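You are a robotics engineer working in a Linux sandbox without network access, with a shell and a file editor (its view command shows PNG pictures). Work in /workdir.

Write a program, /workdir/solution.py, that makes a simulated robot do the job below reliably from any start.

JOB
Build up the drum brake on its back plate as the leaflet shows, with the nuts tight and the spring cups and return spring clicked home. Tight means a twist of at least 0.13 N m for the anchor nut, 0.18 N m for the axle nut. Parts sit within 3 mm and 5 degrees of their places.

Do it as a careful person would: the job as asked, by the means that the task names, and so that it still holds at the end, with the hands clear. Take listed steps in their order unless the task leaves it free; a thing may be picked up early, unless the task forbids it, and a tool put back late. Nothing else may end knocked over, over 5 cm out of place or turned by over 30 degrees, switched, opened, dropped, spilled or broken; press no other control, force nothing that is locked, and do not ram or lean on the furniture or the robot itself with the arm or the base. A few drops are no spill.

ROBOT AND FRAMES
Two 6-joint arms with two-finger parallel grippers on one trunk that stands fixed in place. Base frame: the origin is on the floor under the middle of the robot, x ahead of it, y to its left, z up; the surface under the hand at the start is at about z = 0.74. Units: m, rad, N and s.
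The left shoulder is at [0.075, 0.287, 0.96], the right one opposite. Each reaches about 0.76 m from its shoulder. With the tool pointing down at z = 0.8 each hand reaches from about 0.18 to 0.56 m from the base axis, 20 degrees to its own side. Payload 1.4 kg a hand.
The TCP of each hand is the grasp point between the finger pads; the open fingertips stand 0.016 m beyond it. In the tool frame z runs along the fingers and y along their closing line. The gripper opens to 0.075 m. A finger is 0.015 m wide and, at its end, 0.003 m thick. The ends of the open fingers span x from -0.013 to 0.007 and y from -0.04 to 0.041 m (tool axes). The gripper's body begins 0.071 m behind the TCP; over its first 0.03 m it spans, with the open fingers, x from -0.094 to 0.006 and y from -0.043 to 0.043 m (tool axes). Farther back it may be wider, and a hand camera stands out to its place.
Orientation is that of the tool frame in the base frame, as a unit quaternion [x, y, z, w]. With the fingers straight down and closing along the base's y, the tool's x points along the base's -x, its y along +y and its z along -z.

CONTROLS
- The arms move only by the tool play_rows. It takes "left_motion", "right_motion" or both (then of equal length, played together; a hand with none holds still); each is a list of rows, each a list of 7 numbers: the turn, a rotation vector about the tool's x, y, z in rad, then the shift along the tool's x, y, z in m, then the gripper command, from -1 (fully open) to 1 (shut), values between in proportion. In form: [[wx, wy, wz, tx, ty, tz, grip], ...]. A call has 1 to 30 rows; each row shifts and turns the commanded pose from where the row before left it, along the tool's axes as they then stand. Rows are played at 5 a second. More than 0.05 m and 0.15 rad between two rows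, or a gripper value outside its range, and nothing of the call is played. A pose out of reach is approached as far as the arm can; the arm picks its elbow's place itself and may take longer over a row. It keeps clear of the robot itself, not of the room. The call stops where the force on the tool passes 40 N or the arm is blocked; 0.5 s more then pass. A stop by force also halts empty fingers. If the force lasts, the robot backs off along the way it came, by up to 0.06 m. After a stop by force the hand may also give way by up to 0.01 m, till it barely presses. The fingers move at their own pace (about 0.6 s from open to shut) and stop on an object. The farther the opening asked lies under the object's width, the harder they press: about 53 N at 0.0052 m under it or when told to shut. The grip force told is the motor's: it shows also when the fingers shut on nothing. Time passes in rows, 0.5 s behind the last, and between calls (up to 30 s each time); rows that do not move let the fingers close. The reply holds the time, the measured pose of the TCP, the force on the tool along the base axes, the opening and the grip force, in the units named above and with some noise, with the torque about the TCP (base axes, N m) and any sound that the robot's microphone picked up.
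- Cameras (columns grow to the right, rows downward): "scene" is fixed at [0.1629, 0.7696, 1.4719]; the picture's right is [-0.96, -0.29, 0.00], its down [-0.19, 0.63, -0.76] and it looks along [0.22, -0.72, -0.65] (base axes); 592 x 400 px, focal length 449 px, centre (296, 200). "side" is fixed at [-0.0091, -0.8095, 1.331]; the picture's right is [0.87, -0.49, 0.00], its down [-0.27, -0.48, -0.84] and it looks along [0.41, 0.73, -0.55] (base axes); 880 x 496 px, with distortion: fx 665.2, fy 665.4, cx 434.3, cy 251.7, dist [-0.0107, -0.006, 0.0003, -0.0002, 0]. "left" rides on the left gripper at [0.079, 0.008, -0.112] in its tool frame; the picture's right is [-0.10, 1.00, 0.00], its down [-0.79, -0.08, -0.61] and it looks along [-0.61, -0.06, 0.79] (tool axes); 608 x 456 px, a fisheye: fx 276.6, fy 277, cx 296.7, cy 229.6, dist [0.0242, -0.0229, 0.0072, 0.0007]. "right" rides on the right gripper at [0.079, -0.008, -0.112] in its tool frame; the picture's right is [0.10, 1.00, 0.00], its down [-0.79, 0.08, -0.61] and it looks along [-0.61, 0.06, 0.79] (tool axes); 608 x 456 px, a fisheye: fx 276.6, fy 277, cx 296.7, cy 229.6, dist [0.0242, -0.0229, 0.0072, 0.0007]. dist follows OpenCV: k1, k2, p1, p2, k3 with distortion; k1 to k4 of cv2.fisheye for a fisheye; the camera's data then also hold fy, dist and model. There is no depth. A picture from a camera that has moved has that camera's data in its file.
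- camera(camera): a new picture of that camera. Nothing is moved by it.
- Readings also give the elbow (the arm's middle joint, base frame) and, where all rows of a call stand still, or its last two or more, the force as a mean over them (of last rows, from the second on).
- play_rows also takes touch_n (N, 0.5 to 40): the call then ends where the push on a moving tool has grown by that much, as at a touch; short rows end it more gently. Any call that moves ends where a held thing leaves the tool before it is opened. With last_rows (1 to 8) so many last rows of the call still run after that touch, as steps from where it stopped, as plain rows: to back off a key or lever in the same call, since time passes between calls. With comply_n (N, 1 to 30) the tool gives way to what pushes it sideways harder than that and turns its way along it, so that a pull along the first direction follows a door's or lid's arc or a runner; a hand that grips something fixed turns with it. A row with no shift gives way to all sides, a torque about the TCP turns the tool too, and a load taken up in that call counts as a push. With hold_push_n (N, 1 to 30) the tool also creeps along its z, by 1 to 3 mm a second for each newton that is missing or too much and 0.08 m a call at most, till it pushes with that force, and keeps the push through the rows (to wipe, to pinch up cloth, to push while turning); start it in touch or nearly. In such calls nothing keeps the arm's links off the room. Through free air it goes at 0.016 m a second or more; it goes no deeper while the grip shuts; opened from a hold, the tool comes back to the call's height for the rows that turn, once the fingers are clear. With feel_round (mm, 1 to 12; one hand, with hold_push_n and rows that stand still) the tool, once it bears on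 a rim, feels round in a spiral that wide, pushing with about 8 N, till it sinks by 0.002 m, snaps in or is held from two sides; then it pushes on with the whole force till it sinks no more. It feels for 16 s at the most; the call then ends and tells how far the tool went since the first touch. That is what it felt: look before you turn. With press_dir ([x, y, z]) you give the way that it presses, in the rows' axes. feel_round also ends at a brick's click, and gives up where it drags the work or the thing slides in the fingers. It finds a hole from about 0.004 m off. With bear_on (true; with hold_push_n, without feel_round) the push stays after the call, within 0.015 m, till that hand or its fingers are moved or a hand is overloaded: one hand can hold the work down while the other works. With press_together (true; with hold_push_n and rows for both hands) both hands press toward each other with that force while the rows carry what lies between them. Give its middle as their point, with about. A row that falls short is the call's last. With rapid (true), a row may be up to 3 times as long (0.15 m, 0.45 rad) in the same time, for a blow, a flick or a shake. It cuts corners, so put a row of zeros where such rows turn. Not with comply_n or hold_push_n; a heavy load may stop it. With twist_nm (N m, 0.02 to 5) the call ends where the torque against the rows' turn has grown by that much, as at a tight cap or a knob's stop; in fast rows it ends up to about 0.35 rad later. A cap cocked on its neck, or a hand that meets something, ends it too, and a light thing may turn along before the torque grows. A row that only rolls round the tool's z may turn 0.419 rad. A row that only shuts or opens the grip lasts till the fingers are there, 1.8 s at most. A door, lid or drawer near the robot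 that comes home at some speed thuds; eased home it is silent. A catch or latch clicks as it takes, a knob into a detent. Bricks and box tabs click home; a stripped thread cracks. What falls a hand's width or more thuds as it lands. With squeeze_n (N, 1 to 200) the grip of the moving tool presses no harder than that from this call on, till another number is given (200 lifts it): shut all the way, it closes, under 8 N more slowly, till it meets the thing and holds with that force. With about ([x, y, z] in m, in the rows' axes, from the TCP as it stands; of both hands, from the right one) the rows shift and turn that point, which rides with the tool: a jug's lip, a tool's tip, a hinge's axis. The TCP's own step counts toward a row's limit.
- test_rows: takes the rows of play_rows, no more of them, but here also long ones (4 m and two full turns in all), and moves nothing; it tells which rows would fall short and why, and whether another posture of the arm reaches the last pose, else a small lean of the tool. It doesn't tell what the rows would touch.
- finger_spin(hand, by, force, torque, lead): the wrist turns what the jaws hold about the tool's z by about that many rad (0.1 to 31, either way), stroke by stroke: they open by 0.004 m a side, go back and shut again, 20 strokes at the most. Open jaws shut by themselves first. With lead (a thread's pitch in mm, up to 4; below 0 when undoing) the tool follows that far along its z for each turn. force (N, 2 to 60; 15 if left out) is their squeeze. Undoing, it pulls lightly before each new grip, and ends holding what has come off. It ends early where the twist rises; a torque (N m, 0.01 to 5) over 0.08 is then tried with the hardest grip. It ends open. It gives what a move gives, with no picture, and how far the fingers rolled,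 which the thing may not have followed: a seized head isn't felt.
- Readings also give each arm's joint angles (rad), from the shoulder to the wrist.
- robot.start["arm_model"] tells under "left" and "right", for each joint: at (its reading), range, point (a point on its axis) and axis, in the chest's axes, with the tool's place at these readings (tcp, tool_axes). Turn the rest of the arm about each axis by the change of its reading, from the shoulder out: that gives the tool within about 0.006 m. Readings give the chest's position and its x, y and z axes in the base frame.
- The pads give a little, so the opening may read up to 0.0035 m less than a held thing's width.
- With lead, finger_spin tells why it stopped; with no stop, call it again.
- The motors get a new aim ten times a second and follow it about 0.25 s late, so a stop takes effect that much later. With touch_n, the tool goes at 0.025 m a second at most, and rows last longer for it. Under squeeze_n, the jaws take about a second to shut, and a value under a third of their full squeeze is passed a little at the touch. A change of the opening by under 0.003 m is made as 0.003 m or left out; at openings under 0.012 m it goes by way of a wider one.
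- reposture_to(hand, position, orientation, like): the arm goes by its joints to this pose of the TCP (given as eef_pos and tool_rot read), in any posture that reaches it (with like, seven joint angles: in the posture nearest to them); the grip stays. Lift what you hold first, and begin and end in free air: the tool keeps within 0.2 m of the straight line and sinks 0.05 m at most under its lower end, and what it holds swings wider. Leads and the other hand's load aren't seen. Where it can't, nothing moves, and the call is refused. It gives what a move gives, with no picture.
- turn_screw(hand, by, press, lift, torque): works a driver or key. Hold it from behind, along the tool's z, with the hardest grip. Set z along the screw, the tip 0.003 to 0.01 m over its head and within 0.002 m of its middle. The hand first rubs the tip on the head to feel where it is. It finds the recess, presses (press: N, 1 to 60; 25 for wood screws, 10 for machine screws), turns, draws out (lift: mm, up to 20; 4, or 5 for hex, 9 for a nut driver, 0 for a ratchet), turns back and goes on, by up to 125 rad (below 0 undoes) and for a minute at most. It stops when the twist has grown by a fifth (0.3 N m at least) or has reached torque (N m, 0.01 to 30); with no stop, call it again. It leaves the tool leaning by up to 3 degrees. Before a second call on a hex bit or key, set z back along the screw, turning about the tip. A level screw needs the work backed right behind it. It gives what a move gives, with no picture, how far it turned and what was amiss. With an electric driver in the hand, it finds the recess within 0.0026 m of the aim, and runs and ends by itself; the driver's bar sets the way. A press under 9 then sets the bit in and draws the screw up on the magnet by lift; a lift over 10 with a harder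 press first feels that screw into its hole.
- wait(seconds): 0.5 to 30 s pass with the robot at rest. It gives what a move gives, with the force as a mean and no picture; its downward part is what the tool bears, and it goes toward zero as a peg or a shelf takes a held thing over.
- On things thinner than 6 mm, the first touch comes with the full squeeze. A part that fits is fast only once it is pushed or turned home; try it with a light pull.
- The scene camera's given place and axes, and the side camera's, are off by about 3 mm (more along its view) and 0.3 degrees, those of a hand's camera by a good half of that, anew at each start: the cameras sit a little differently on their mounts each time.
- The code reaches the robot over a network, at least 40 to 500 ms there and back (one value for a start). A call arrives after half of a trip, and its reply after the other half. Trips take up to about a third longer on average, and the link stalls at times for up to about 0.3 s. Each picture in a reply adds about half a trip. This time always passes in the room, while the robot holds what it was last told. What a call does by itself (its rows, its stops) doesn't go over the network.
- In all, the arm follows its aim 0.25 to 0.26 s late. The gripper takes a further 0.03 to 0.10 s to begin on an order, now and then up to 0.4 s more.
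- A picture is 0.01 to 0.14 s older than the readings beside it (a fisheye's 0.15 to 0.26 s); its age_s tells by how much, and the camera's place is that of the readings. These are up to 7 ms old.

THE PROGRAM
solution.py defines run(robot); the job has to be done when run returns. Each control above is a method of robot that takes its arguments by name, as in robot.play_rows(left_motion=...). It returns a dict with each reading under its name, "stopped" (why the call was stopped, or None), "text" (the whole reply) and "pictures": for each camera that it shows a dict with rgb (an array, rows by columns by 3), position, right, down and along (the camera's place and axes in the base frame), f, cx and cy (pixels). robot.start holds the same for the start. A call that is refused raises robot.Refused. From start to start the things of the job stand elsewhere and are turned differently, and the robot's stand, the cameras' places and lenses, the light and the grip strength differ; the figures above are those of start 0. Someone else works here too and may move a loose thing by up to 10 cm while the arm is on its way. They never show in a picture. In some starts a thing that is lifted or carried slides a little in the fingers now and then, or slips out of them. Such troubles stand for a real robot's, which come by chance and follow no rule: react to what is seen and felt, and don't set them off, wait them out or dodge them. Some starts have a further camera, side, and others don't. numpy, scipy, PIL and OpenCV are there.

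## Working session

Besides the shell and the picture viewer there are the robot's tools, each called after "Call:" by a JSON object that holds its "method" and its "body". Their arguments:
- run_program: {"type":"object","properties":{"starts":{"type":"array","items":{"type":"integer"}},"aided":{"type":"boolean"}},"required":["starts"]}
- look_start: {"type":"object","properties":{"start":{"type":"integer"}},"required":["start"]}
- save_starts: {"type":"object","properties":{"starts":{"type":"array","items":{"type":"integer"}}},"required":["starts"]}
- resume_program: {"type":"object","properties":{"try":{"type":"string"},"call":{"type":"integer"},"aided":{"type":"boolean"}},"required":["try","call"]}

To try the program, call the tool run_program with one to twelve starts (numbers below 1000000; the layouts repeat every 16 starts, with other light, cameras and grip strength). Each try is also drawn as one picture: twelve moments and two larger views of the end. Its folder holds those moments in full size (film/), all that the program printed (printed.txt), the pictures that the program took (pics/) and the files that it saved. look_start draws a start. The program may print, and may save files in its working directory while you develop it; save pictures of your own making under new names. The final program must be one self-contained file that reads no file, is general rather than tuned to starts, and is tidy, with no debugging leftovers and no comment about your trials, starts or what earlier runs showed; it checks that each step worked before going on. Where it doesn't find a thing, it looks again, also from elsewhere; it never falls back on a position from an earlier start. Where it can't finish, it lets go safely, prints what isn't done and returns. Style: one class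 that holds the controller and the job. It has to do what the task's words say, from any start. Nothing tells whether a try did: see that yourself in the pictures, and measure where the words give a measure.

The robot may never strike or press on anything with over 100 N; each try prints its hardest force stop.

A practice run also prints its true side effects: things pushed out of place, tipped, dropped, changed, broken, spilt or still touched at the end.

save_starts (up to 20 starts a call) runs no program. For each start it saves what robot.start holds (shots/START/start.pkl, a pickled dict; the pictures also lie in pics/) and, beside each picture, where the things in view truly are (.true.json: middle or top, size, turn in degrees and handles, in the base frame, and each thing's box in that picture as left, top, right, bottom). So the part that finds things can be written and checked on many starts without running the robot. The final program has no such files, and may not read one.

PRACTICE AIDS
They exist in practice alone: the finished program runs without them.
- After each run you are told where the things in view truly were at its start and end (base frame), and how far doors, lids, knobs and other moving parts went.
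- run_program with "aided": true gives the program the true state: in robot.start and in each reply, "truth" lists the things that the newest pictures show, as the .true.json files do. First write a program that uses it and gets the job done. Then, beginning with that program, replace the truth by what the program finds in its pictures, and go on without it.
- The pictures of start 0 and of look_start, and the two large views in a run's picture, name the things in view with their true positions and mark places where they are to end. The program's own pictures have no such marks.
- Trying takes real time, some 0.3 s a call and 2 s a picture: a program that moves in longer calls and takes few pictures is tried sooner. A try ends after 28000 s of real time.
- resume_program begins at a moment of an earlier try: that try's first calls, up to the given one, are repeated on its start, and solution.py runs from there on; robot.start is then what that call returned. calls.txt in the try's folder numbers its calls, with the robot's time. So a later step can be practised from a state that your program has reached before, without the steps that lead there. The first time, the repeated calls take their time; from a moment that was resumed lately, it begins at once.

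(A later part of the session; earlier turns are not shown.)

Call:
{"method": "run_program", "body": {"starts": [48,51,58,59,62,54,52,57,49,53,61,63], "aided": true}}

```text
start 48: the program ran to its end; ended at 1233 s after 424 calls; force stops 0; side effects: none; picture: runs/018_start48/film.png
truly, at the start (base frame, m): anchor bush middle [0.504, 0.201, 0.762], turned -19.0 degrees; left trailer brakeshoe middle [0.464, 0.313, 0.769], turned -90.0 degrees; cam roller middle [0.361, 0.126, 0.751], turned 5.0 degrees; blue steady spring middle [0.43, 0.175, 0.759], turned -90.0 degrees; anchor bush middle [0.513, -0.274, 0.762], turned 94.0 degrees; right trailer brakeshoe middle [0.465, -0.363, 0.769], turned -90.0 degrees; cam roller middle [0.548, -0.254, 0.759], turned 8.0 degrees; blue steady spring middle [0.43, -0.225, 0.759], turned -90.0 degrees; flanged cam bush middle [0.441, 0.405, 0.75], turned -48.0 degrees; brake camshaft middle [0.465, 0.27, 0.777], turned -90.0 degrees; anchor link middle [0.322, 0.193, 0.762], turned -90.0 degrees; alloy hub middle [0.274, -0.383, 0.778], turned -166.0 degrees; black axle washer middle [0.295, -0.24, 0.762], turned -90.0 degrees; spring cup middle [0.295, 0.355, 0.756], turned 170.0 degrees; anchor nut middle [0.231, -0.068, 0.745], turned -168.0 degrees; spring cup middle [0.52, -0.161, 0.744], turned 62.0 degrees
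truly, at the end (base frame, m): anchor bush middle [0.325, -0.001, 0.8], turned -81.0 degrees; left trailer brakeshoe middle [0.404, 0.036, 0.807], turned -89.0 degrees; cam roller middle [0.361, 0.126, 0.751], turned 5.0 degrees; blue steady spring middle [0.399, 0.074, 0.817], turned -177.0 degrees; anchor bush middle [0.324, -0.049, 0.8], turned -143.0 degrees; right trailer brakeshoe middle [0.403, -0.085, 0.807], turned -90.0 degrees; cam roller middle [0.548, -0.254, 0.759], turned 8.0 degrees; blue steady spring middle [0.43, -0.225, 0.759], turned -90.0 degrees; flanged cam bush middle [0.441, 0.405, 0.75], turned -48.0 degrees; brake camshaft middle [0.465, 0.27, 0.777], turned -90.0 degrees; anchor link middle [0.322, 0.193, 0.762], turned -90.0 degrees; alloy hub middle [0.274, -0.383, 0.778], turned -166.0 degrees; black axle washer middle [0.295, -0.24, 0.762], turned -90.0 degrees; spring cup middle [0.405, 0.063, 0.829], turned 171.0 degrees; anchor nut middle [0.231, -0.068, 0.745], turned -168.0 degrees; spring cup middle [0.555, -0.079, 0.744], turned 48.0 degrees

start 51: the program ran to its end; ended at 505 s after 230 calls; force stops 0; side effects: none; picture: runs/018_start51/film.png
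truly, at the start (base frame, m): anchor bush middle [0.266, 0.177, 0.75], turned -144.0 degrees; left trailer brakeshoe middle [0.529, 0.269, 0.77], turned -40.0 degrees; cam roller middle [0.401, 0.21, 0.759], turned -104.0 degrees; blue steady spring middle [0.48, 0.125, 0.759], turned -90.0 degrees; anchor bush middle [0.517, -0.248, 0.762], turned -102.0 degrees; right trailer brakeshoe middle [0.503, -0.415, 0.769], turned -92.0 degrees; cam roller middle [0.586, -0.332, 0.759], turned -105.0 degrees; blue steady spring middle [0.474, -0.276, 0.759], turned -92.0 degrees; flanged cam bush middle [0.28, 0.07, 0.75], turned -28.0 degrees; brake camshaft middle [0.384, 0.354, 0.765], turned 26.0 degrees; anchor link middle [0.372, 0.143, 0.762], turned -90.0 degrees; alloy hub middle [0.334, -0.41, 0.778], turned -92.0 degrees; black axle washer middle [0.338, -0.286, 0.762], turned -92.0 degrees; spring cup middle [0.577, 0.119, 0.756], turned -174.0 degrees; anchor nut middle [0.429, 0.07, 0.748], turned -179.0 degrees; spring cup middle [0.294, -0.144, 0.744], turned 41.0 degrees
truly, at the end (base frame, m): anchor bush middle [0.266, 0.177, 0.75], turned -144.0 degrees; left trailer brakeshoe middle [0.529, 0.269, 0.77], turned -40.0 degrees; cam roller middle [0.401, 0.21, 0.759], turned -104.0 degrees; blue steady spring middle [0.48, 0.125, 0.759], turned -90.0 degrees; anchor bush middle [0.375, -0.051, 0.8], turned -58.0 degrees; right trailer brakeshoe middle [0.503, -0.415, 0.769], turned -92.0 degrees; cam roller middle [0.586, -0.332, 0.759], turned -105.0 degrees; blue steady spring middle [0.474, -0.276, 0.759], turned -92.0 degrees; flanged cam bush middle [0.28, 0.07, 0.75], turned -28.0 degrees; brake camshaft middle [0.384, 0.354, 0.765], turned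 26.0 degrees; anchor link middle [0.372, 0.143, 0.762], turned -90.0 degrees; alloy hub middle [0.334, -0.41, 0.778], turned -92.0 degrees; black axle washer middle [0.338, -0.286, 0.762], turned -92.0 degrees; spring cup middle [0.577, 0.119, 0.756], turned -174.0 degrees; anchor nut middle [0.429, 0.07, 0.748], turned -179.0 degrees; spring cup middle [0.294, -0.144, 0.744], turned 41.0 degrees
failed 1 anchor bush

start 58: the program ran to its end; ended at 1414 s after 507 calls; force stops 0; side effects: none; picture: runs/018_start58/film.png
truly, at the start (base frame, m): anchor bush middle [0.406, -0.029, 0.75], turned 171.0 degrees; left trailer brakeshoe middle [0.601, 0.261, 0.769], turned -90.0 degrees; cam roller middle [0.626, 0.345, 0.747], turned -113.0 degrees; blue steady spring middle [0.565, 0.123, 0.759], turned -90.0 degrees; anchor bush middle [0.603, -0.327, 0.762], turned 99.0 degrees; right trailer brakeshoe middle [0.611, -0.407, 0.769], turned -89.0 degrees; cam roller middle [0.516, -0.268, 0.759], turned 39.0 degrees; blue steady spring middle [0.575, -0.269, 0.759], turned -89.0 degrees; flanged cam bush middle [0.436, 0.273, 0.762], turned -127.0 degrees; brake camshaft middle [0.674, 0.116, 0.777], turned -167.0 degrees; anchor link middle [0.457, 0.142, 0.762], turned -90.0 degrees; alloy hub middle [0.442, -0.41, 0.778], turned -89.0 degrees; black axle washer middle [0.441, -0.285, 0.762], turned -89.0 degrees; spring cup middle [0.444, 0.382, 0.744], turned 74.0 degrees; anchor nut middle [0.372, -0.018, 0.745], turned -6.0 degrees; spring cup middle [0.381, -0.093, 0.744], turned 112.0 degrees
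truly, at the end (base frame, m): anchor bush middle [0.475, -0.051, 0.8], turned 113.0 degrees; left trailer brakeshoe middle [0.555, -0.013, 0.807], turned -89.0 degrees; cam roller middle [0.626, 0.345, 0.747], turned -113.0 degrees; blue steady spring middle [0.556, 0.012, 0.816], turned 178.0 degrees; anchor bush middle [0.474, -0.099, 0.8], turned 127.0 degrees; right trailer brakeshoe middle [0.554, -0.135, 0.807], turned -89.0 degrees; cam roller middle [0.516, -0.268, 0.759], turned 39.0 degrees; blue steady spring middle [0.575, -0.269, 0.759], turned -89.0 degrees; flanged cam bush middle [0.436, 0.273, 0.762], turned -127.0 degrees; brake camshaft middle [0.674, 0.116, 0.777], turned -167.0 degrees; anchor link middle [0.457, 0.142, 0.762], turned -90.0 degrees; alloy hub middle [0.442, -0.41, 0.778], turned -89.0 degrees; black axle washer middle [0.441, -0.285, 0.762], turned -89.0 degrees; spring cup middle [0.444, 0.382, 0.744], turned 74.0 degrees; anchor nut middle [0.372, -0.018, 0.745], turned -6.0 degrees; spring cup middle [0.414, 0.206, 0.756], turned 155.0 degrees
failed 13 cup

start 59: the program ran to its end; ended at 2147 s after 737 calls; force stops 3, the hardest at 50 N; side effects: none; picture: runs/018_start59/film.png
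truly, at the start (base frame, m): anchor bush middle [0.355, 0.203, 0.75], turned 155.0 degrees; left trailer brakeshoe middle [0.556, 0.433, 0.769], turned -88.0 degrees; cam roller middle [0.591, 0.228, 0.747], turned -49.0 degrees; blue steady spring middle [0.526, 0.294, 0.759], turned -88.0 degrees; anchor bush middle [0.466, -0.157, 0.762], turned 143.0 degrees; right trailer brakeshoe middle [0.554, -0.263, 0.769], turned -92.0 degrees; cam roller middle [0.379, -0.086, 0.759], turned 44.0 degrees; blue steady spring middle [0.525, -0.124, 0.759], turned -92.0 degrees; flanged cam bush middle [0.398, 0.533, 0.75], turned -16.0 degrees; brake camshaft middle [0.558, 0.39, 0.777], turned -88.0 degrees; anchor link middle [0.417, 0.309, 0.762], turned -88.0 degrees; alloy hub middle [0.348, -0.243, 0.778], turned 175.0 degrees; black axle washer middle [0.389, -0.134, 0.762], turned -92.0 degrees; spring cup middle [0.354, 0.134, 0.744], turned 85.0 degrees; anchor nut middle [0.388, 0.392, 0.757], turned 48.0 degrees; spring cup middle [0.428, -0.3, 0.756], turned -46.0 degrees
truly, at the end (base frame, m): anchor bush middle [0.426, 0.051, 0.8], turned 112.0 degrees; left trailer brakeshoe middle [0.505, 0.136, 0.807], turned -90.0 degrees; cam roller middle [0.591, 0.228, 0.747], turned -49.0 degrees; blue steady spring middle [0.504, 0.162, 0.816], turned -92.0 degrees; anchor bush middle [0.426, 0.099, 0.8], turned 173.0 degrees; right trailer brakeshoe middle [0.506, 0.014, 0.807], turned -90.0 degrees; cam roller middle [0.379, -0.086, 0.759], turned 44.0 degrees; blue steady spring middle [0.525, -0.124, 0.759], turned -92.0 degrees; flanged cam bush middle [0.398, 0.533, 0.75], turned -16.0 degrees; brake camshaft middle [0.558, 0.39, 0.777], turned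 -88.0 degrees; anchor link middle [0.417, 0.309, 0.762], turned -88.0 degrees; alloy hub middle [0.348, -0.243, 0.778], turned 175.0 degrees; black axle washer middle [0.389, -0.134, 0.762], turned -92.0 degrees; spring cup middle [0.505, 0.163, 0.828], turned -169.0 degrees; anchor nut middle [0.388, 0.392, 0.757], turned 48.0 degrees; spring cup middle [0.428, -0.3, 0.756], turned -46.0 degrees
failed 15 return spring

start 62: the program ran to its end; ended at 567 s after 215 calls; force stops 0; side effects: none; picture: runs/018_start62/film.png
truly, at the start (base frame, m): anchor bush middle [0.489, 0.346, 0.749], turned -180.0 degrees; left trailer brakeshoe middle [0.614, 0.263, 0.769], turned -90.0 degrees; cam roller middle [0.662, 0.17, 0.759], turned 86.0 degrees; blue steady spring middle [0.58, 0.125, 0.759], turned -90.0 degrees; anchor bush middle [0.41, -0.256, 0.762], turned -145.0 degrees; right trailer brakeshoe middle [0.595, -0.426, 0.769], turned -90.0 degrees; cam roller middle [0.484, -0.258, 0.759], turned 108.0 degrees; blue steady spring middle [0.56, -0.288, 0.759], turned -90.0 degrees; flanged cam bush middle [0.611, 0.368, 0.75], turned 161.0 degrees; brake camshaft middle [0.478, 0.387, 0.765], turned 117.0 degrees; anchor link middle [0.472, 0.143, 0.762], turned -90.0 degrees; alloy hub middle [0.425, -0.429, 0.778], turned -90.0 degrees; black axle washer middle [0.425, -0.304, 0.762], turned -90.0 degrees; spring cup middle [0.403, 0.193, 0.756], turned 156.0 degrees; anchor nut middle [0.751, 0.287, 0.745], turned 18.0 degrees; spring cup middle [0.394, -0.151, 0.744], turned -121.0 degrees
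truly, at the end (base frame, m): anchor bush middle [0.489, 0.346, 0.749], turned -180.0 degrees; left trailer brakeshoe middle [0.614, 0.263, 0.769], turned -90.0 degrees; cam roller middle [0.662, 0.17, 0.759], turned 86.0 degrees; blue steady spring middle [0.58, 0.125, 0.759], turned -90.0 degrees; anchor bush middle [0.475, -0.051, 0.8], turned -100.0 degrees; right trailer brakeshoe middle [0.595, -0.426, 0.769], turned -90.0 degrees; cam roller middle [0.484, -0.258, 0.759], turned 108.0 degrees; blue steady spring middle [0.56, -0.288, 0.759], turned -90.0 degrees; flanged cam bush middle [0.611, 0.368, 0.75], turned 161.0 degrees; brake camshaft middle [0.478, 0.387, 0.765], turned 117.0 degrees; anchor link middle [0.472, 0.143, 0.762], turned -90.0 degrees; alloy hub middle [0.425, -0.429, 0.778], turned -90.0 degrees; black axle washer middle [0.425, -0.304, 0.762], turned -90.0 degrees; spring cup middle [0.403, 0.193, 0.756], turned 156.0 degrees; anchor nut middle [0.751, 0.287, 0.745], turned 18.0 degrees; spring cup middle [0.394, -0.151, 0.744], turned -121.0 degrees
failed 1 anchor bush

start 54: the program ran to its end; ended at 958 s after 366 calls; force stops 0; side effects: none; picture: runs/018_start54/film.png
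truly, at the start (base frame, m): anchor bush middle [0.499, 0.175, 0.762], turned 105.0 degrees; left trailer brakeshoe middle [0.514, 0.263, 0.769], turned -90.0 degrees; cam roller middle [0.635, 0.276, 0.747], turned 171.0 degrees; blue steady spring middle [0.48, 0.125, 0.759], turned -90.0 degrees; anchor bush middle [0.589, -0.314, 0.762], turned -4.0 degrees; right trailer brakeshoe middle [0.502, -0.424, 0.769], turned -91.0 degrees; cam roller middle [0.348, -0.246, 0.759], turned 71.0 degrees; blue steady spring middle [0.47, -0.285, 0.759], turned -91.0 degrees; flanged cam bush middle [0.367, 0.342, 0.75], turned 95.0 degrees; brake camshaft middle [0.302, -0.001, 0.765], turned 174.0 degrees; anchor link middle [0.372, 0.143, 0.762], turned -90.0 degrees; alloy hub middle [0.312, -0.391, 0.778], turned -160.0 degrees; black axle washer middle [0.335, -0.298, 0.762], turned -91.0 degrees; spring cup middle [0.335, 0.167, 0.756], turned 72.0 degrees; anchor nut middle [0.567, 0.358, 0.745], turned 123.0 degrees; spring cup middle [0.523, -0.225, 0.744], turned 11.0 degrees
truly, at the end (base frame, m): anchor bush middle [0.499, 0.175, 0.762], turned 105.0 degrees; left trailer brakeshoe middle [0.514, 0.263, 0.769], turned -90.0 degrees; cam roller middle [0.635, 0.276, 0.747], turned 171.0 degrees; blue steady spring middle [0.48, 0.125, 0.759], turned -90.0 degrees; anchor bush middle [0.589, -0.314, 0.762], turned -4.0 degrees; right trailer brakeshoe middle [0.502, -0.424, 0.769], turned -91.0 degrees; cam roller middle [0.348, -0.246, 0.759], turned 71.0 degrees; blue steady spring middle [0.47, -0.285, 0.759], turned -91.0 degrees; flanged cam bush middle [0.367, 0.342, 0.75], turned 95.0 degrees; brake camshaft middle [0.302, -0.001, 0.765], turned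 174.0 degrees; anchor link middle [0.372, 0.143, 0.762], turned -90.0 degrees; alloy hub middle [0.455, -0.074, 0.842], turned -114.0 degrees; black axle washer middle [0.455, -0.075, 0.87], turned -60.0 degrees; spring cup middle [0.335, 0.167, 0.756], turned 72.0 degrees; anchor nut middle [0.567, 0.358, 0.745], turned 123.0 degrees; spring cup middle [0.523, -0.225, 0.744], turned 11.0 degrees

start 52: the program ran to its end; ended at 887 s after 318 calls; force stops 0; side effects: none; picture: runs/018_start52/film.png
truly, at the start (base frame, m): anchor bush middle [0.415, 0.129, 0.75], turned -57.0 degrees; left trailer brakeshoe middle [0.664, 0.263, 0.769], turned -90.0 degrees; cam roller middle [0.675, 0.132, 0.759], turned -53.0 degrees; blue steady spring middle [0.63, 0.125, 0.759], turned -90.0 degrees; anchor bush middle [0.45, -0.264, 0.762], turned -2.0 degrees; right trailer brakeshoe middle [0.665, -0.413, 0.769], turned -90.0 degrees; cam roller middle [0.56, -0.274, 0.759], turned 68.0 degrees; blue steady spring middle [0.63, -0.275, 0.759], turned -90.0 degrees; flanged cam bush middle [0.537, 0.369, 0.75], turned -179.0 degrees; brake camshaft middle [0.424, 0.211, 0.765], turned 180.0 degrees; anchor link middle [0.522, 0.143, 0.762], turned -90.0 degrees; alloy hub middle [0.462, -0.431, 0.778], turned -136.0 degrees; black axle washer middle [0.495, -0.29, 0.762], turned -90.0 degrees; spring cup middle [0.726, 0.154, 0.756], turned 157.0 degrees; anchor nut middle [0.415, 0.252, 0.745], turned -91.0 degrees; spring cup middle [0.449, -0.16, 0.744], turned -22.0 degrees
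truly, at the end (base frame, m): anchor bush middle [0.415, 0.129, 0.75], turned -57.0 degrees; left trailer brakeshoe middle [0.664, 0.263, 0.769], turned -90.0 degrees; cam roller middle [0.675, 0.132, 0.759], turned -53.0 degrees; blue steady spring middle [0.63, 0.125, 0.759], turned -90.0 degrees; anchor bush middle [0.45, -0.264, 0.762], turned -2.0 degrees; right trailer brakeshoe middle [0.665, -0.413, 0.769], turned -90.0 degrees; cam roller middle [0.56, -0.274, 0.759], turned 68.0 degrees; blue steady spring middle [0.63, -0.275, 0.759], turned -90.0 degrees; flanged cam bush middle [0.537, 0.369, 0.75], turned -179.0 degrees; brake camshaft middle [0.424, 0.211, 0.765], turned 180.0 degrees; anchor link middle [0.522, 0.143, 0.762], turned -90.0 degrees; alloy hub middle [0.605, -0.075, 0.842], turned -92.0 degrees; black axle washer middle [0.605, -0.075, 0.87], turned -45.0 degrees; spring cup middle [0.726, 0.154, 0.756], turned 157.0 degrees; anchor nut middle [0.415, 0.252, 0.745], turned -91.0 degrees; spring cup middle [0.449, -0.16, 0.744], turned -22.0 degrees
failed 18 axle nut

start 57: the program ran to its end; ended at 799 s after 300 calls; force stops 1, the hardest at 40 N; side effects: none; picture: runs/018_start57/film.png
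truly, at the start (base frame, m): anchor bush middle [0.614, 0.165, 0.749], turned 0.0 degrees; left trailer brakeshoe middle [0.564, 0.363, 0.769], turned -90.0 degrees; cam roller middle [0.559, 0.277, 0.759], turned -83.0 degrees; blue steady spring middle [0.53, 0.225, 0.759], turned -90.0 degrees; anchor bush middle [0.518, -0.11, 0.749], turned 0.0 degrees; right trailer brakeshoe middle [0.565, -0.313, 0.769], turned -90.0 degrees; cam roller middle [0.631, -0.114, 0.75], turned 1.0 degrees; blue steady spring middle [0.53, -0.175, 0.759], turned -90.0 degrees; flanged cam bush middle [0.346, 0.168, 0.75], turned 76.0 degrees; brake camshaft middle [0.578, 0.462, 0.765], turned -147.0 degrees; anchor link middle [0.422, 0.243, 0.762], turned -90.0 degrees; alloy hub middle [0.395, -0.315, 0.778], turned -90.0 degrees; black axle washer middle [0.395, -0.19, 0.762], turned -90.0 degrees; spring cup middle [0.363, 0.333, 0.756], turned 177.0 degrees; anchor nut middle [0.51, 0.462, 0.745], turned 92.0 degrees; spring cup middle [0.312, -0.281, 0.744], turned 172.0 degrees
truly, at the end (base frame, m): anchor bush middle [0.614, 0.165, 0.749], turned 0.0 degrees; left trailer brakeshoe middle [0.564, 0.363, 0.769], turned -90.0 degrees; cam roller middle [0.559, 0.277, 0.759], turned -83.0 degrees; blue steady spring middle [0.53, 0.225, 0.759], turned -90.0 degrees; anchor bush middle [0.518, -0.11, 0.749], turned 0.0 degrees; right trailer brakeshoe middle [0.565, -0.313, 0.769], turned -90.0 degrees; cam roller middle [0.631, -0.114, 0.75], turned 1.0 degrees; blue steady spring middle [0.53, -0.175, 0.759], turned -90.0 degrees; flanged cam bush middle [0.346, 0.168, 0.75], turned 76.0 degrees; brake camshaft middle [0.578, 0.462, 0.765], turned -147.0 degrees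; anchor link middle [0.422, 0.243, 0.762], turned -90.0 degrees; alloy hub middle [0.505, 0.026, 0.842], turned -60.0 degrees; black axle washer middle [0.505, 0.025, 0.87], turned -91.0 degrees; spring cup middle [0.363, 0.333, 0.756], turned 177.0 degrees; anchor nut middle [0.51, 0.462, 0.745], turned 92.0 degrees; spring cup middle [0.312, -0.281, 0.744], turned 172.0 degrees

start 49: the program ran to its end; ended at 1054 s after 379 calls; force stops 0; side effects: none; picture: runs/018_start49/film.png
truly, at the start (base frame, m): anchor bush middle [0.274, 0.209, 0.75], turned -126.0 degrees; left trailer brakeshoe middle [0.582, 0.321, 0.763], turned -132.0 degrees; cam roller middle [0.513, 0.123, 0.747], turned 142.0 degrees; blue steady spring middle [0.48, 0.175, 0.759], turned -90.0 degrees; anchor bush middle [0.304, -0.116, 0.75], turned 6.0 degrees; right trailer brakeshoe middle [0.515, -0.363, 0.769], turned -90.0 degrees; cam roller middle [0.261, -0.298, 0.747], turned 74.0 degrees; blue steady spring middle [0.48, -0.225, 0.759], turned -90.0 degrees; flanged cam bush middle [0.371, 0.441, 0.75], turned 110.0 degrees; brake camshaft middle [0.435, 0.399, 0.765], turned -55.0 degrees; anchor link middle [0.372, 0.193, 0.762], turned -90.0 degrees; alloy hub middle [0.345, -0.365, 0.778], turned -90.0 degrees; black axle washer middle [0.345, -0.24, 0.762], turned -90.0 degrees; spring cup middle [0.438, 0.139, 0.756], turned -113.0 degrees; anchor nut middle [0.299, 0.087, 0.745], turned 20.0 degrees; spring cup middle [0.333, -0.199, 0.756], turned 175.0 degrees
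truly, at the end (base frame, m): anchor bush middle [0.375, -0.001, 0.8], turned 158.0 degrees; left trailer brakeshoe middle [0.582, 0.321, 0.763], turned -132.0 degrees; cam roller middle [0.513, 0.123, 0.747], turned 142.0 degrees; blue steady spring middle [0.48, 0.175, 0.759], turned -90.0 degrees; anchor bush middle [0.375, -0.049, 0.8], turned 21.0 degrees; right trailer brakeshoe middle [0.515, -0.363, 0.769], turned -90.0 degrees; cam roller middle [0.261, -0.298, 0.747], turned 74.0 degrees; blue steady spring middle [0.48, -0.225, 0.759], turned -90.0 degrees; flanged cam bush middle [0.536, -0.025, 0.788], turned 51.0 degrees; brake camshaft middle [0.536, -0.025, 0.8], turned -90.0 degrees; anchor link middle [0.375, -0.025, 0.812], turned -92.0 degrees; alloy hub middle [0.345, -0.365, 0.778], turned -90.0 degrees; black axle washer middle [0.345, -0.24, 0.762], turned -90.0 degrees; spring cup middle [0.438, 0.139, 0.756], turned -113.0 degrees; anchor nut middle [0.299, 0.087, 0.745], turned 20.0 degrees; spring cup middle [0.333, -0.199, 0.756], turned 175.0 degrees

start 53: the program ran to its end; ended at 1328 s after 455 calls; force stops 0; side effects: none; picture: runs/018_start53/film.png
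truly, at the start (base frame, m): anchor bush middle [0.587, 0.166, 0.762], turned -86.0 degrees; left trailer brakeshoe middle [0.564, 0.263, 0.769], turned -90.0 degrees; cam roller middle [0.593, 0.128, 0.759], turned -55.0 degrees; blue steady spring middle [0.53, 0.125, 0.759], turned -90.0 degrees; anchor bush middle [0.419, -0.217, 0.749], turned 2.0 degrees; right trailer brakeshoe middle [0.56, -0.412, 0.769], turned -88.0 degrees; cam roller middle [0.69, -0.326, 0.747], turned -80.0 degrees; blue steady spring middle [0.521, -0.275, 0.759], turned -88.0 degrees; flanged cam bush middle [0.501, 0.361, 0.75], turned 171.0 degrees; brake camshaft middle [0.496, 0.069, 0.765], turned 53.0 degrees; anchor link middle [0.422, 0.143, 0.762], turned -90.0 degrees; alloy hub middle [0.391, -0.419, 0.778], turned -88.0 degrees; black axle washer middle [0.387, -0.294, 0.762], turned -88.0 degrees; spring cup middle [0.349, 0.044, 0.744], turned -157.0 degrees; anchor nut middle [0.346, -0.022, 0.745], turned 30.0 degrees; spring cup middle [0.436, -0.273, 0.756], turned -175.0 degrees
truly, at the end (base frame, m): anchor bush middle [0.424, -0.051, 0.8], turned -100.0 degrees; left trailer brakeshoe middle [0.564, 0.263, 0.769], turned -90.0 degrees; cam roller middle [0.593, 0.128, 0.759], turned -55.0 degrees; blue steady spring middle [0.53, 0.125, 0.759], turned -90.0 degrees; anchor bush middle [0.425, -0.099, 0.8], turned 41.0 degrees; right trailer brakeshoe middle [0.56, -0.412, 0.769], turned -88.0 degrees; cam roller middle [0.69, -0.326, 0.747], turned -80.0 degrees; blue steady spring middle [0.521, -0.275, 0.759], turned -88.0 degrees; flanged cam bush middle [0.587, -0.075, 0.788], turned 112.0 degrees; brake camshaft middle [0.586, -0.074, 0.8], turned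 89.0 degrees; anchor link middle [0.426, -0.075, 0.812], turned -90.0 degrees; alloy hub middle [0.391, -0.419, 0.778], turned -88.0 degrees; black axle washer middle [0.387, -0.294, 0.762], turned -88.0 degrees; spring cup middle [0.349, 0.044, 0.744], turned -157.0 degrees; anchor nut middle [0.425, -0.051, 0.82], turned -90.0 degrees; spring cup middle [0.436, -0.273, 0.756], turned -175.0 degrees

start 61: the program ran to its end; ended at 1717 s after 674 calls; force stops 1, the hardest at 40 N; side effects: none; picture: runs/018_start61/film.png
truly, at the start (base frame, m): anchor bush middle [0.474, 0.373, 0.762], turned 146.0 degrees; left trailer brakeshoe middle [0.614, 0.313, 0.769], turned -90.0 degrees; cam roller middle [0.744, 0.299, 0.747], turned 73.0 degrees; blue steady spring middle [0.58, 0.175, 0.759], turned -90.0 degrees; anchor bush middle [0.369, -0.175, 0.75], turned 96.0 degrees; right trailer brakeshoe middle [0.614, -0.363, 0.769], turned -90.0 degrees; cam roller middle [0.664, -0.255, 0.759], turned 179.0 degrees; blue steady spring middle [0.58, -0.225, 0.759], turned -90.0 degrees; flanged cam bush middle [0.414, 0.085, 0.75], turned -1.0 degrees; brake camshaft middle [0.482, 0.282, 0.777], turned -116.0 degrees; anchor link middle [0.472, 0.193, 0.762], turned -90.0 degrees; alloy hub middle [0.407, -0.385, 0.778], turned -53.0 degrees; black axle washer middle [0.445, -0.24, 0.762], turned -90.0 degrees; spring cup middle [0.619, 0.228, 0.756], turned -105.0 degrees; anchor nut middle [0.407, 0.446, 0.745], turned -132.0 degrees; spring cup middle [0.384, -0.024, 0.744], turned -14.0 degrees
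truly, at the end (base frame, m): anchor bush middle [0.475, -0.049, 0.8], turned 110.0 degrees; left trailer brakeshoe middle [0.614, 0.313, 0.769], turned -90.0 degrees; cam roller middle [0.744, 0.299, 0.747], turned 73.0 degrees; blue steady spring middle [0.58, 0.175, 0.759], turned -90.0 degrees; anchor bush middle [0.475, -0.001, 0.8], turned 125.0 degrees; right trailer brakeshoe middle [0.614, -0.363, 0.769], turned -90.0 degrees; cam roller middle [0.664, -0.255, 0.759], turned 179.0 degrees; blue steady spring middle [0.58, -0.225, 0.759], turned -90.0 degrees; flanged cam bush middle [0.42, 0.095, 0.754], turned -20.0 degrees; brake camshaft middle [0.636, -0.025, 0.781], turned -88.0 degrees; anchor link middle [0.475, -0.025, 0.812], turned -91.0 degrees; alloy hub middle [0.407, -0.385, 0.778], turned -53.0 degrees; black axle washer middle [0.445, -0.24, 0.762], turned -90.0 degrees; spring cup middle [0.619, 0.228, 0.756], turned -105.0 degrees; anchor nut middle [0.475, -0.001, 0.82], turned -54.0 degrees; spring cup middle [0.389, -0.027, 0.744], turned -15.0 degrees
failed 2 cam bush
failed 5 camshaft

start 63: the program ran to its end; ended at 1131 s after 408 calls; force stops 0; side effects: none; picture: runs/018_start63/film.png
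truly, at the start (base frame, m): anchor bush middle [0.266, 0.094, 0.75], turned -78.0 degrees; left trailer brakeshoe middle [0.514, 0.363, 0.769], turned -90.0 degrees; cam roller middle [0.616, 0.28, 0.759], turned 93.0 degrees; blue steady spring middle [0.48, 0.225, 0.759], turned -90.0 degrees; anchor bush middle [0.393, -0.184, 0.762], turned -13.0 degrees; right trailer brakeshoe middle [0.515, -0.313, 0.769], turned -90.0 degrees; cam roller middle [0.414, -0.138, 0.759], turned 120.0 degrees; blue steady spring middle [0.48, -0.175, 0.759], turned -90.0 degrees; flanged cam bush middle [0.371, 0.308, 0.762], turned -91.0 degrees; brake camshaft middle [0.412, 0.463, 0.765], turned 130.0 degrees; anchor link middle [0.372, 0.243, 0.762], turned -90.0 degrees; alloy hub middle [0.345, -0.315, 0.778], turned -90.0 degrees; black axle washer middle [0.345, -0.19, 0.762], turned -90.0 degrees; spring cup middle [0.322, 0.5, 0.744], turned 3.0 degrees; anchor nut middle [0.53, 0.21, 0.757], turned -11.0 degrees; spring cup middle [0.506, -0.121, 0.744], turned 6.0 degrees
truly, at the end (base frame, m): anchor bush middle [0.375, 0.001, 0.8], turned -78.0 degrees; left trailer brakeshoe middle [0.517, 0.355, 0.769], turned -88.0 degrees; cam roller middle [0.627, 0.275, 0.751], turned 91.0 degrees; blue steady spring middle [0.481, 0.224, 0.759], turned -85.0 degrees; anchor bush middle [0.375, 0.05, 0.8], turned 16.0 degrees; right trailer brakeshoe middle [0.515, -0.313, 0.769], turned -90.0 degrees; cam roller middle [0.414, -0.138, 0.759], turned 120.0 degrees; blue steady spring middle [0.48, -0.175, 0.759], turned -90.0 degrees; flanged cam bush middle [0.537, 0.025, 0.788], turned -143.0 degrees; brake camshaft middle [0.537, 0.025, 0.8], turned 90.0 degrees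; anchor link middle [0.376, 0.025, 0.812], turned -90.0 degrees; alloy hub middle [0.345, -0.315, 0.778], turned -90.0 degrees; black axle washer middle [0.345, -0.19, 0.762], turned -90.0 degrees; spring cup middle [0.322, 0.5, 0.744], turned 3.0 degrees; anchor nut middle [0.375, 0.049, 0.82], turned 112.0 degrees; spring cup middle [0.506, -0.121, 0.744], turned 6.0 degrees
```

```bash
cd /workdir; ls; ls runs 2>/dev/null | tail -20; wc -l src/*; cat tools/lg.sh
```

```text
exp
pics
runs
shots
solution.py
src
start0
tmp
tools
017_start36
017_start37
017_start39
017_start40
017_start41
017_start44
017_start45
017_start46
018_start48
018_start49
018_start51
018_start52
018_start53
018_start54
018_start57
018_start58
018_start59
018_start61
018_start62
018_start63
    15 src/00_head.py
   122 src/05_class.py
   170 src/10_geom.py
    60 src/15_shapes.py
   156 src/20_vision.py
   207 src/30_arm.py
   124 src/40_calib.py
   193 src/50_move.py
   295 src/60_find.py
   168 src/65_stock.py
   178 src/70_plan.py
   266 src/80_handle.py
   124 src/85_fasten.py
   134 src/90_job.py
  2212 total
#!/bin/bash
# usage: lg.sh run [from-regex]
sed -n "/${2:-=====}/,\$p" /workdir/runs/$1/log.txt | grep -v -E " (settle|sight|route|large|CHECKPOINT|stock|board|calibrated) " | cut -d' ' -f1,4- | cut -c1-${W:-170}
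```

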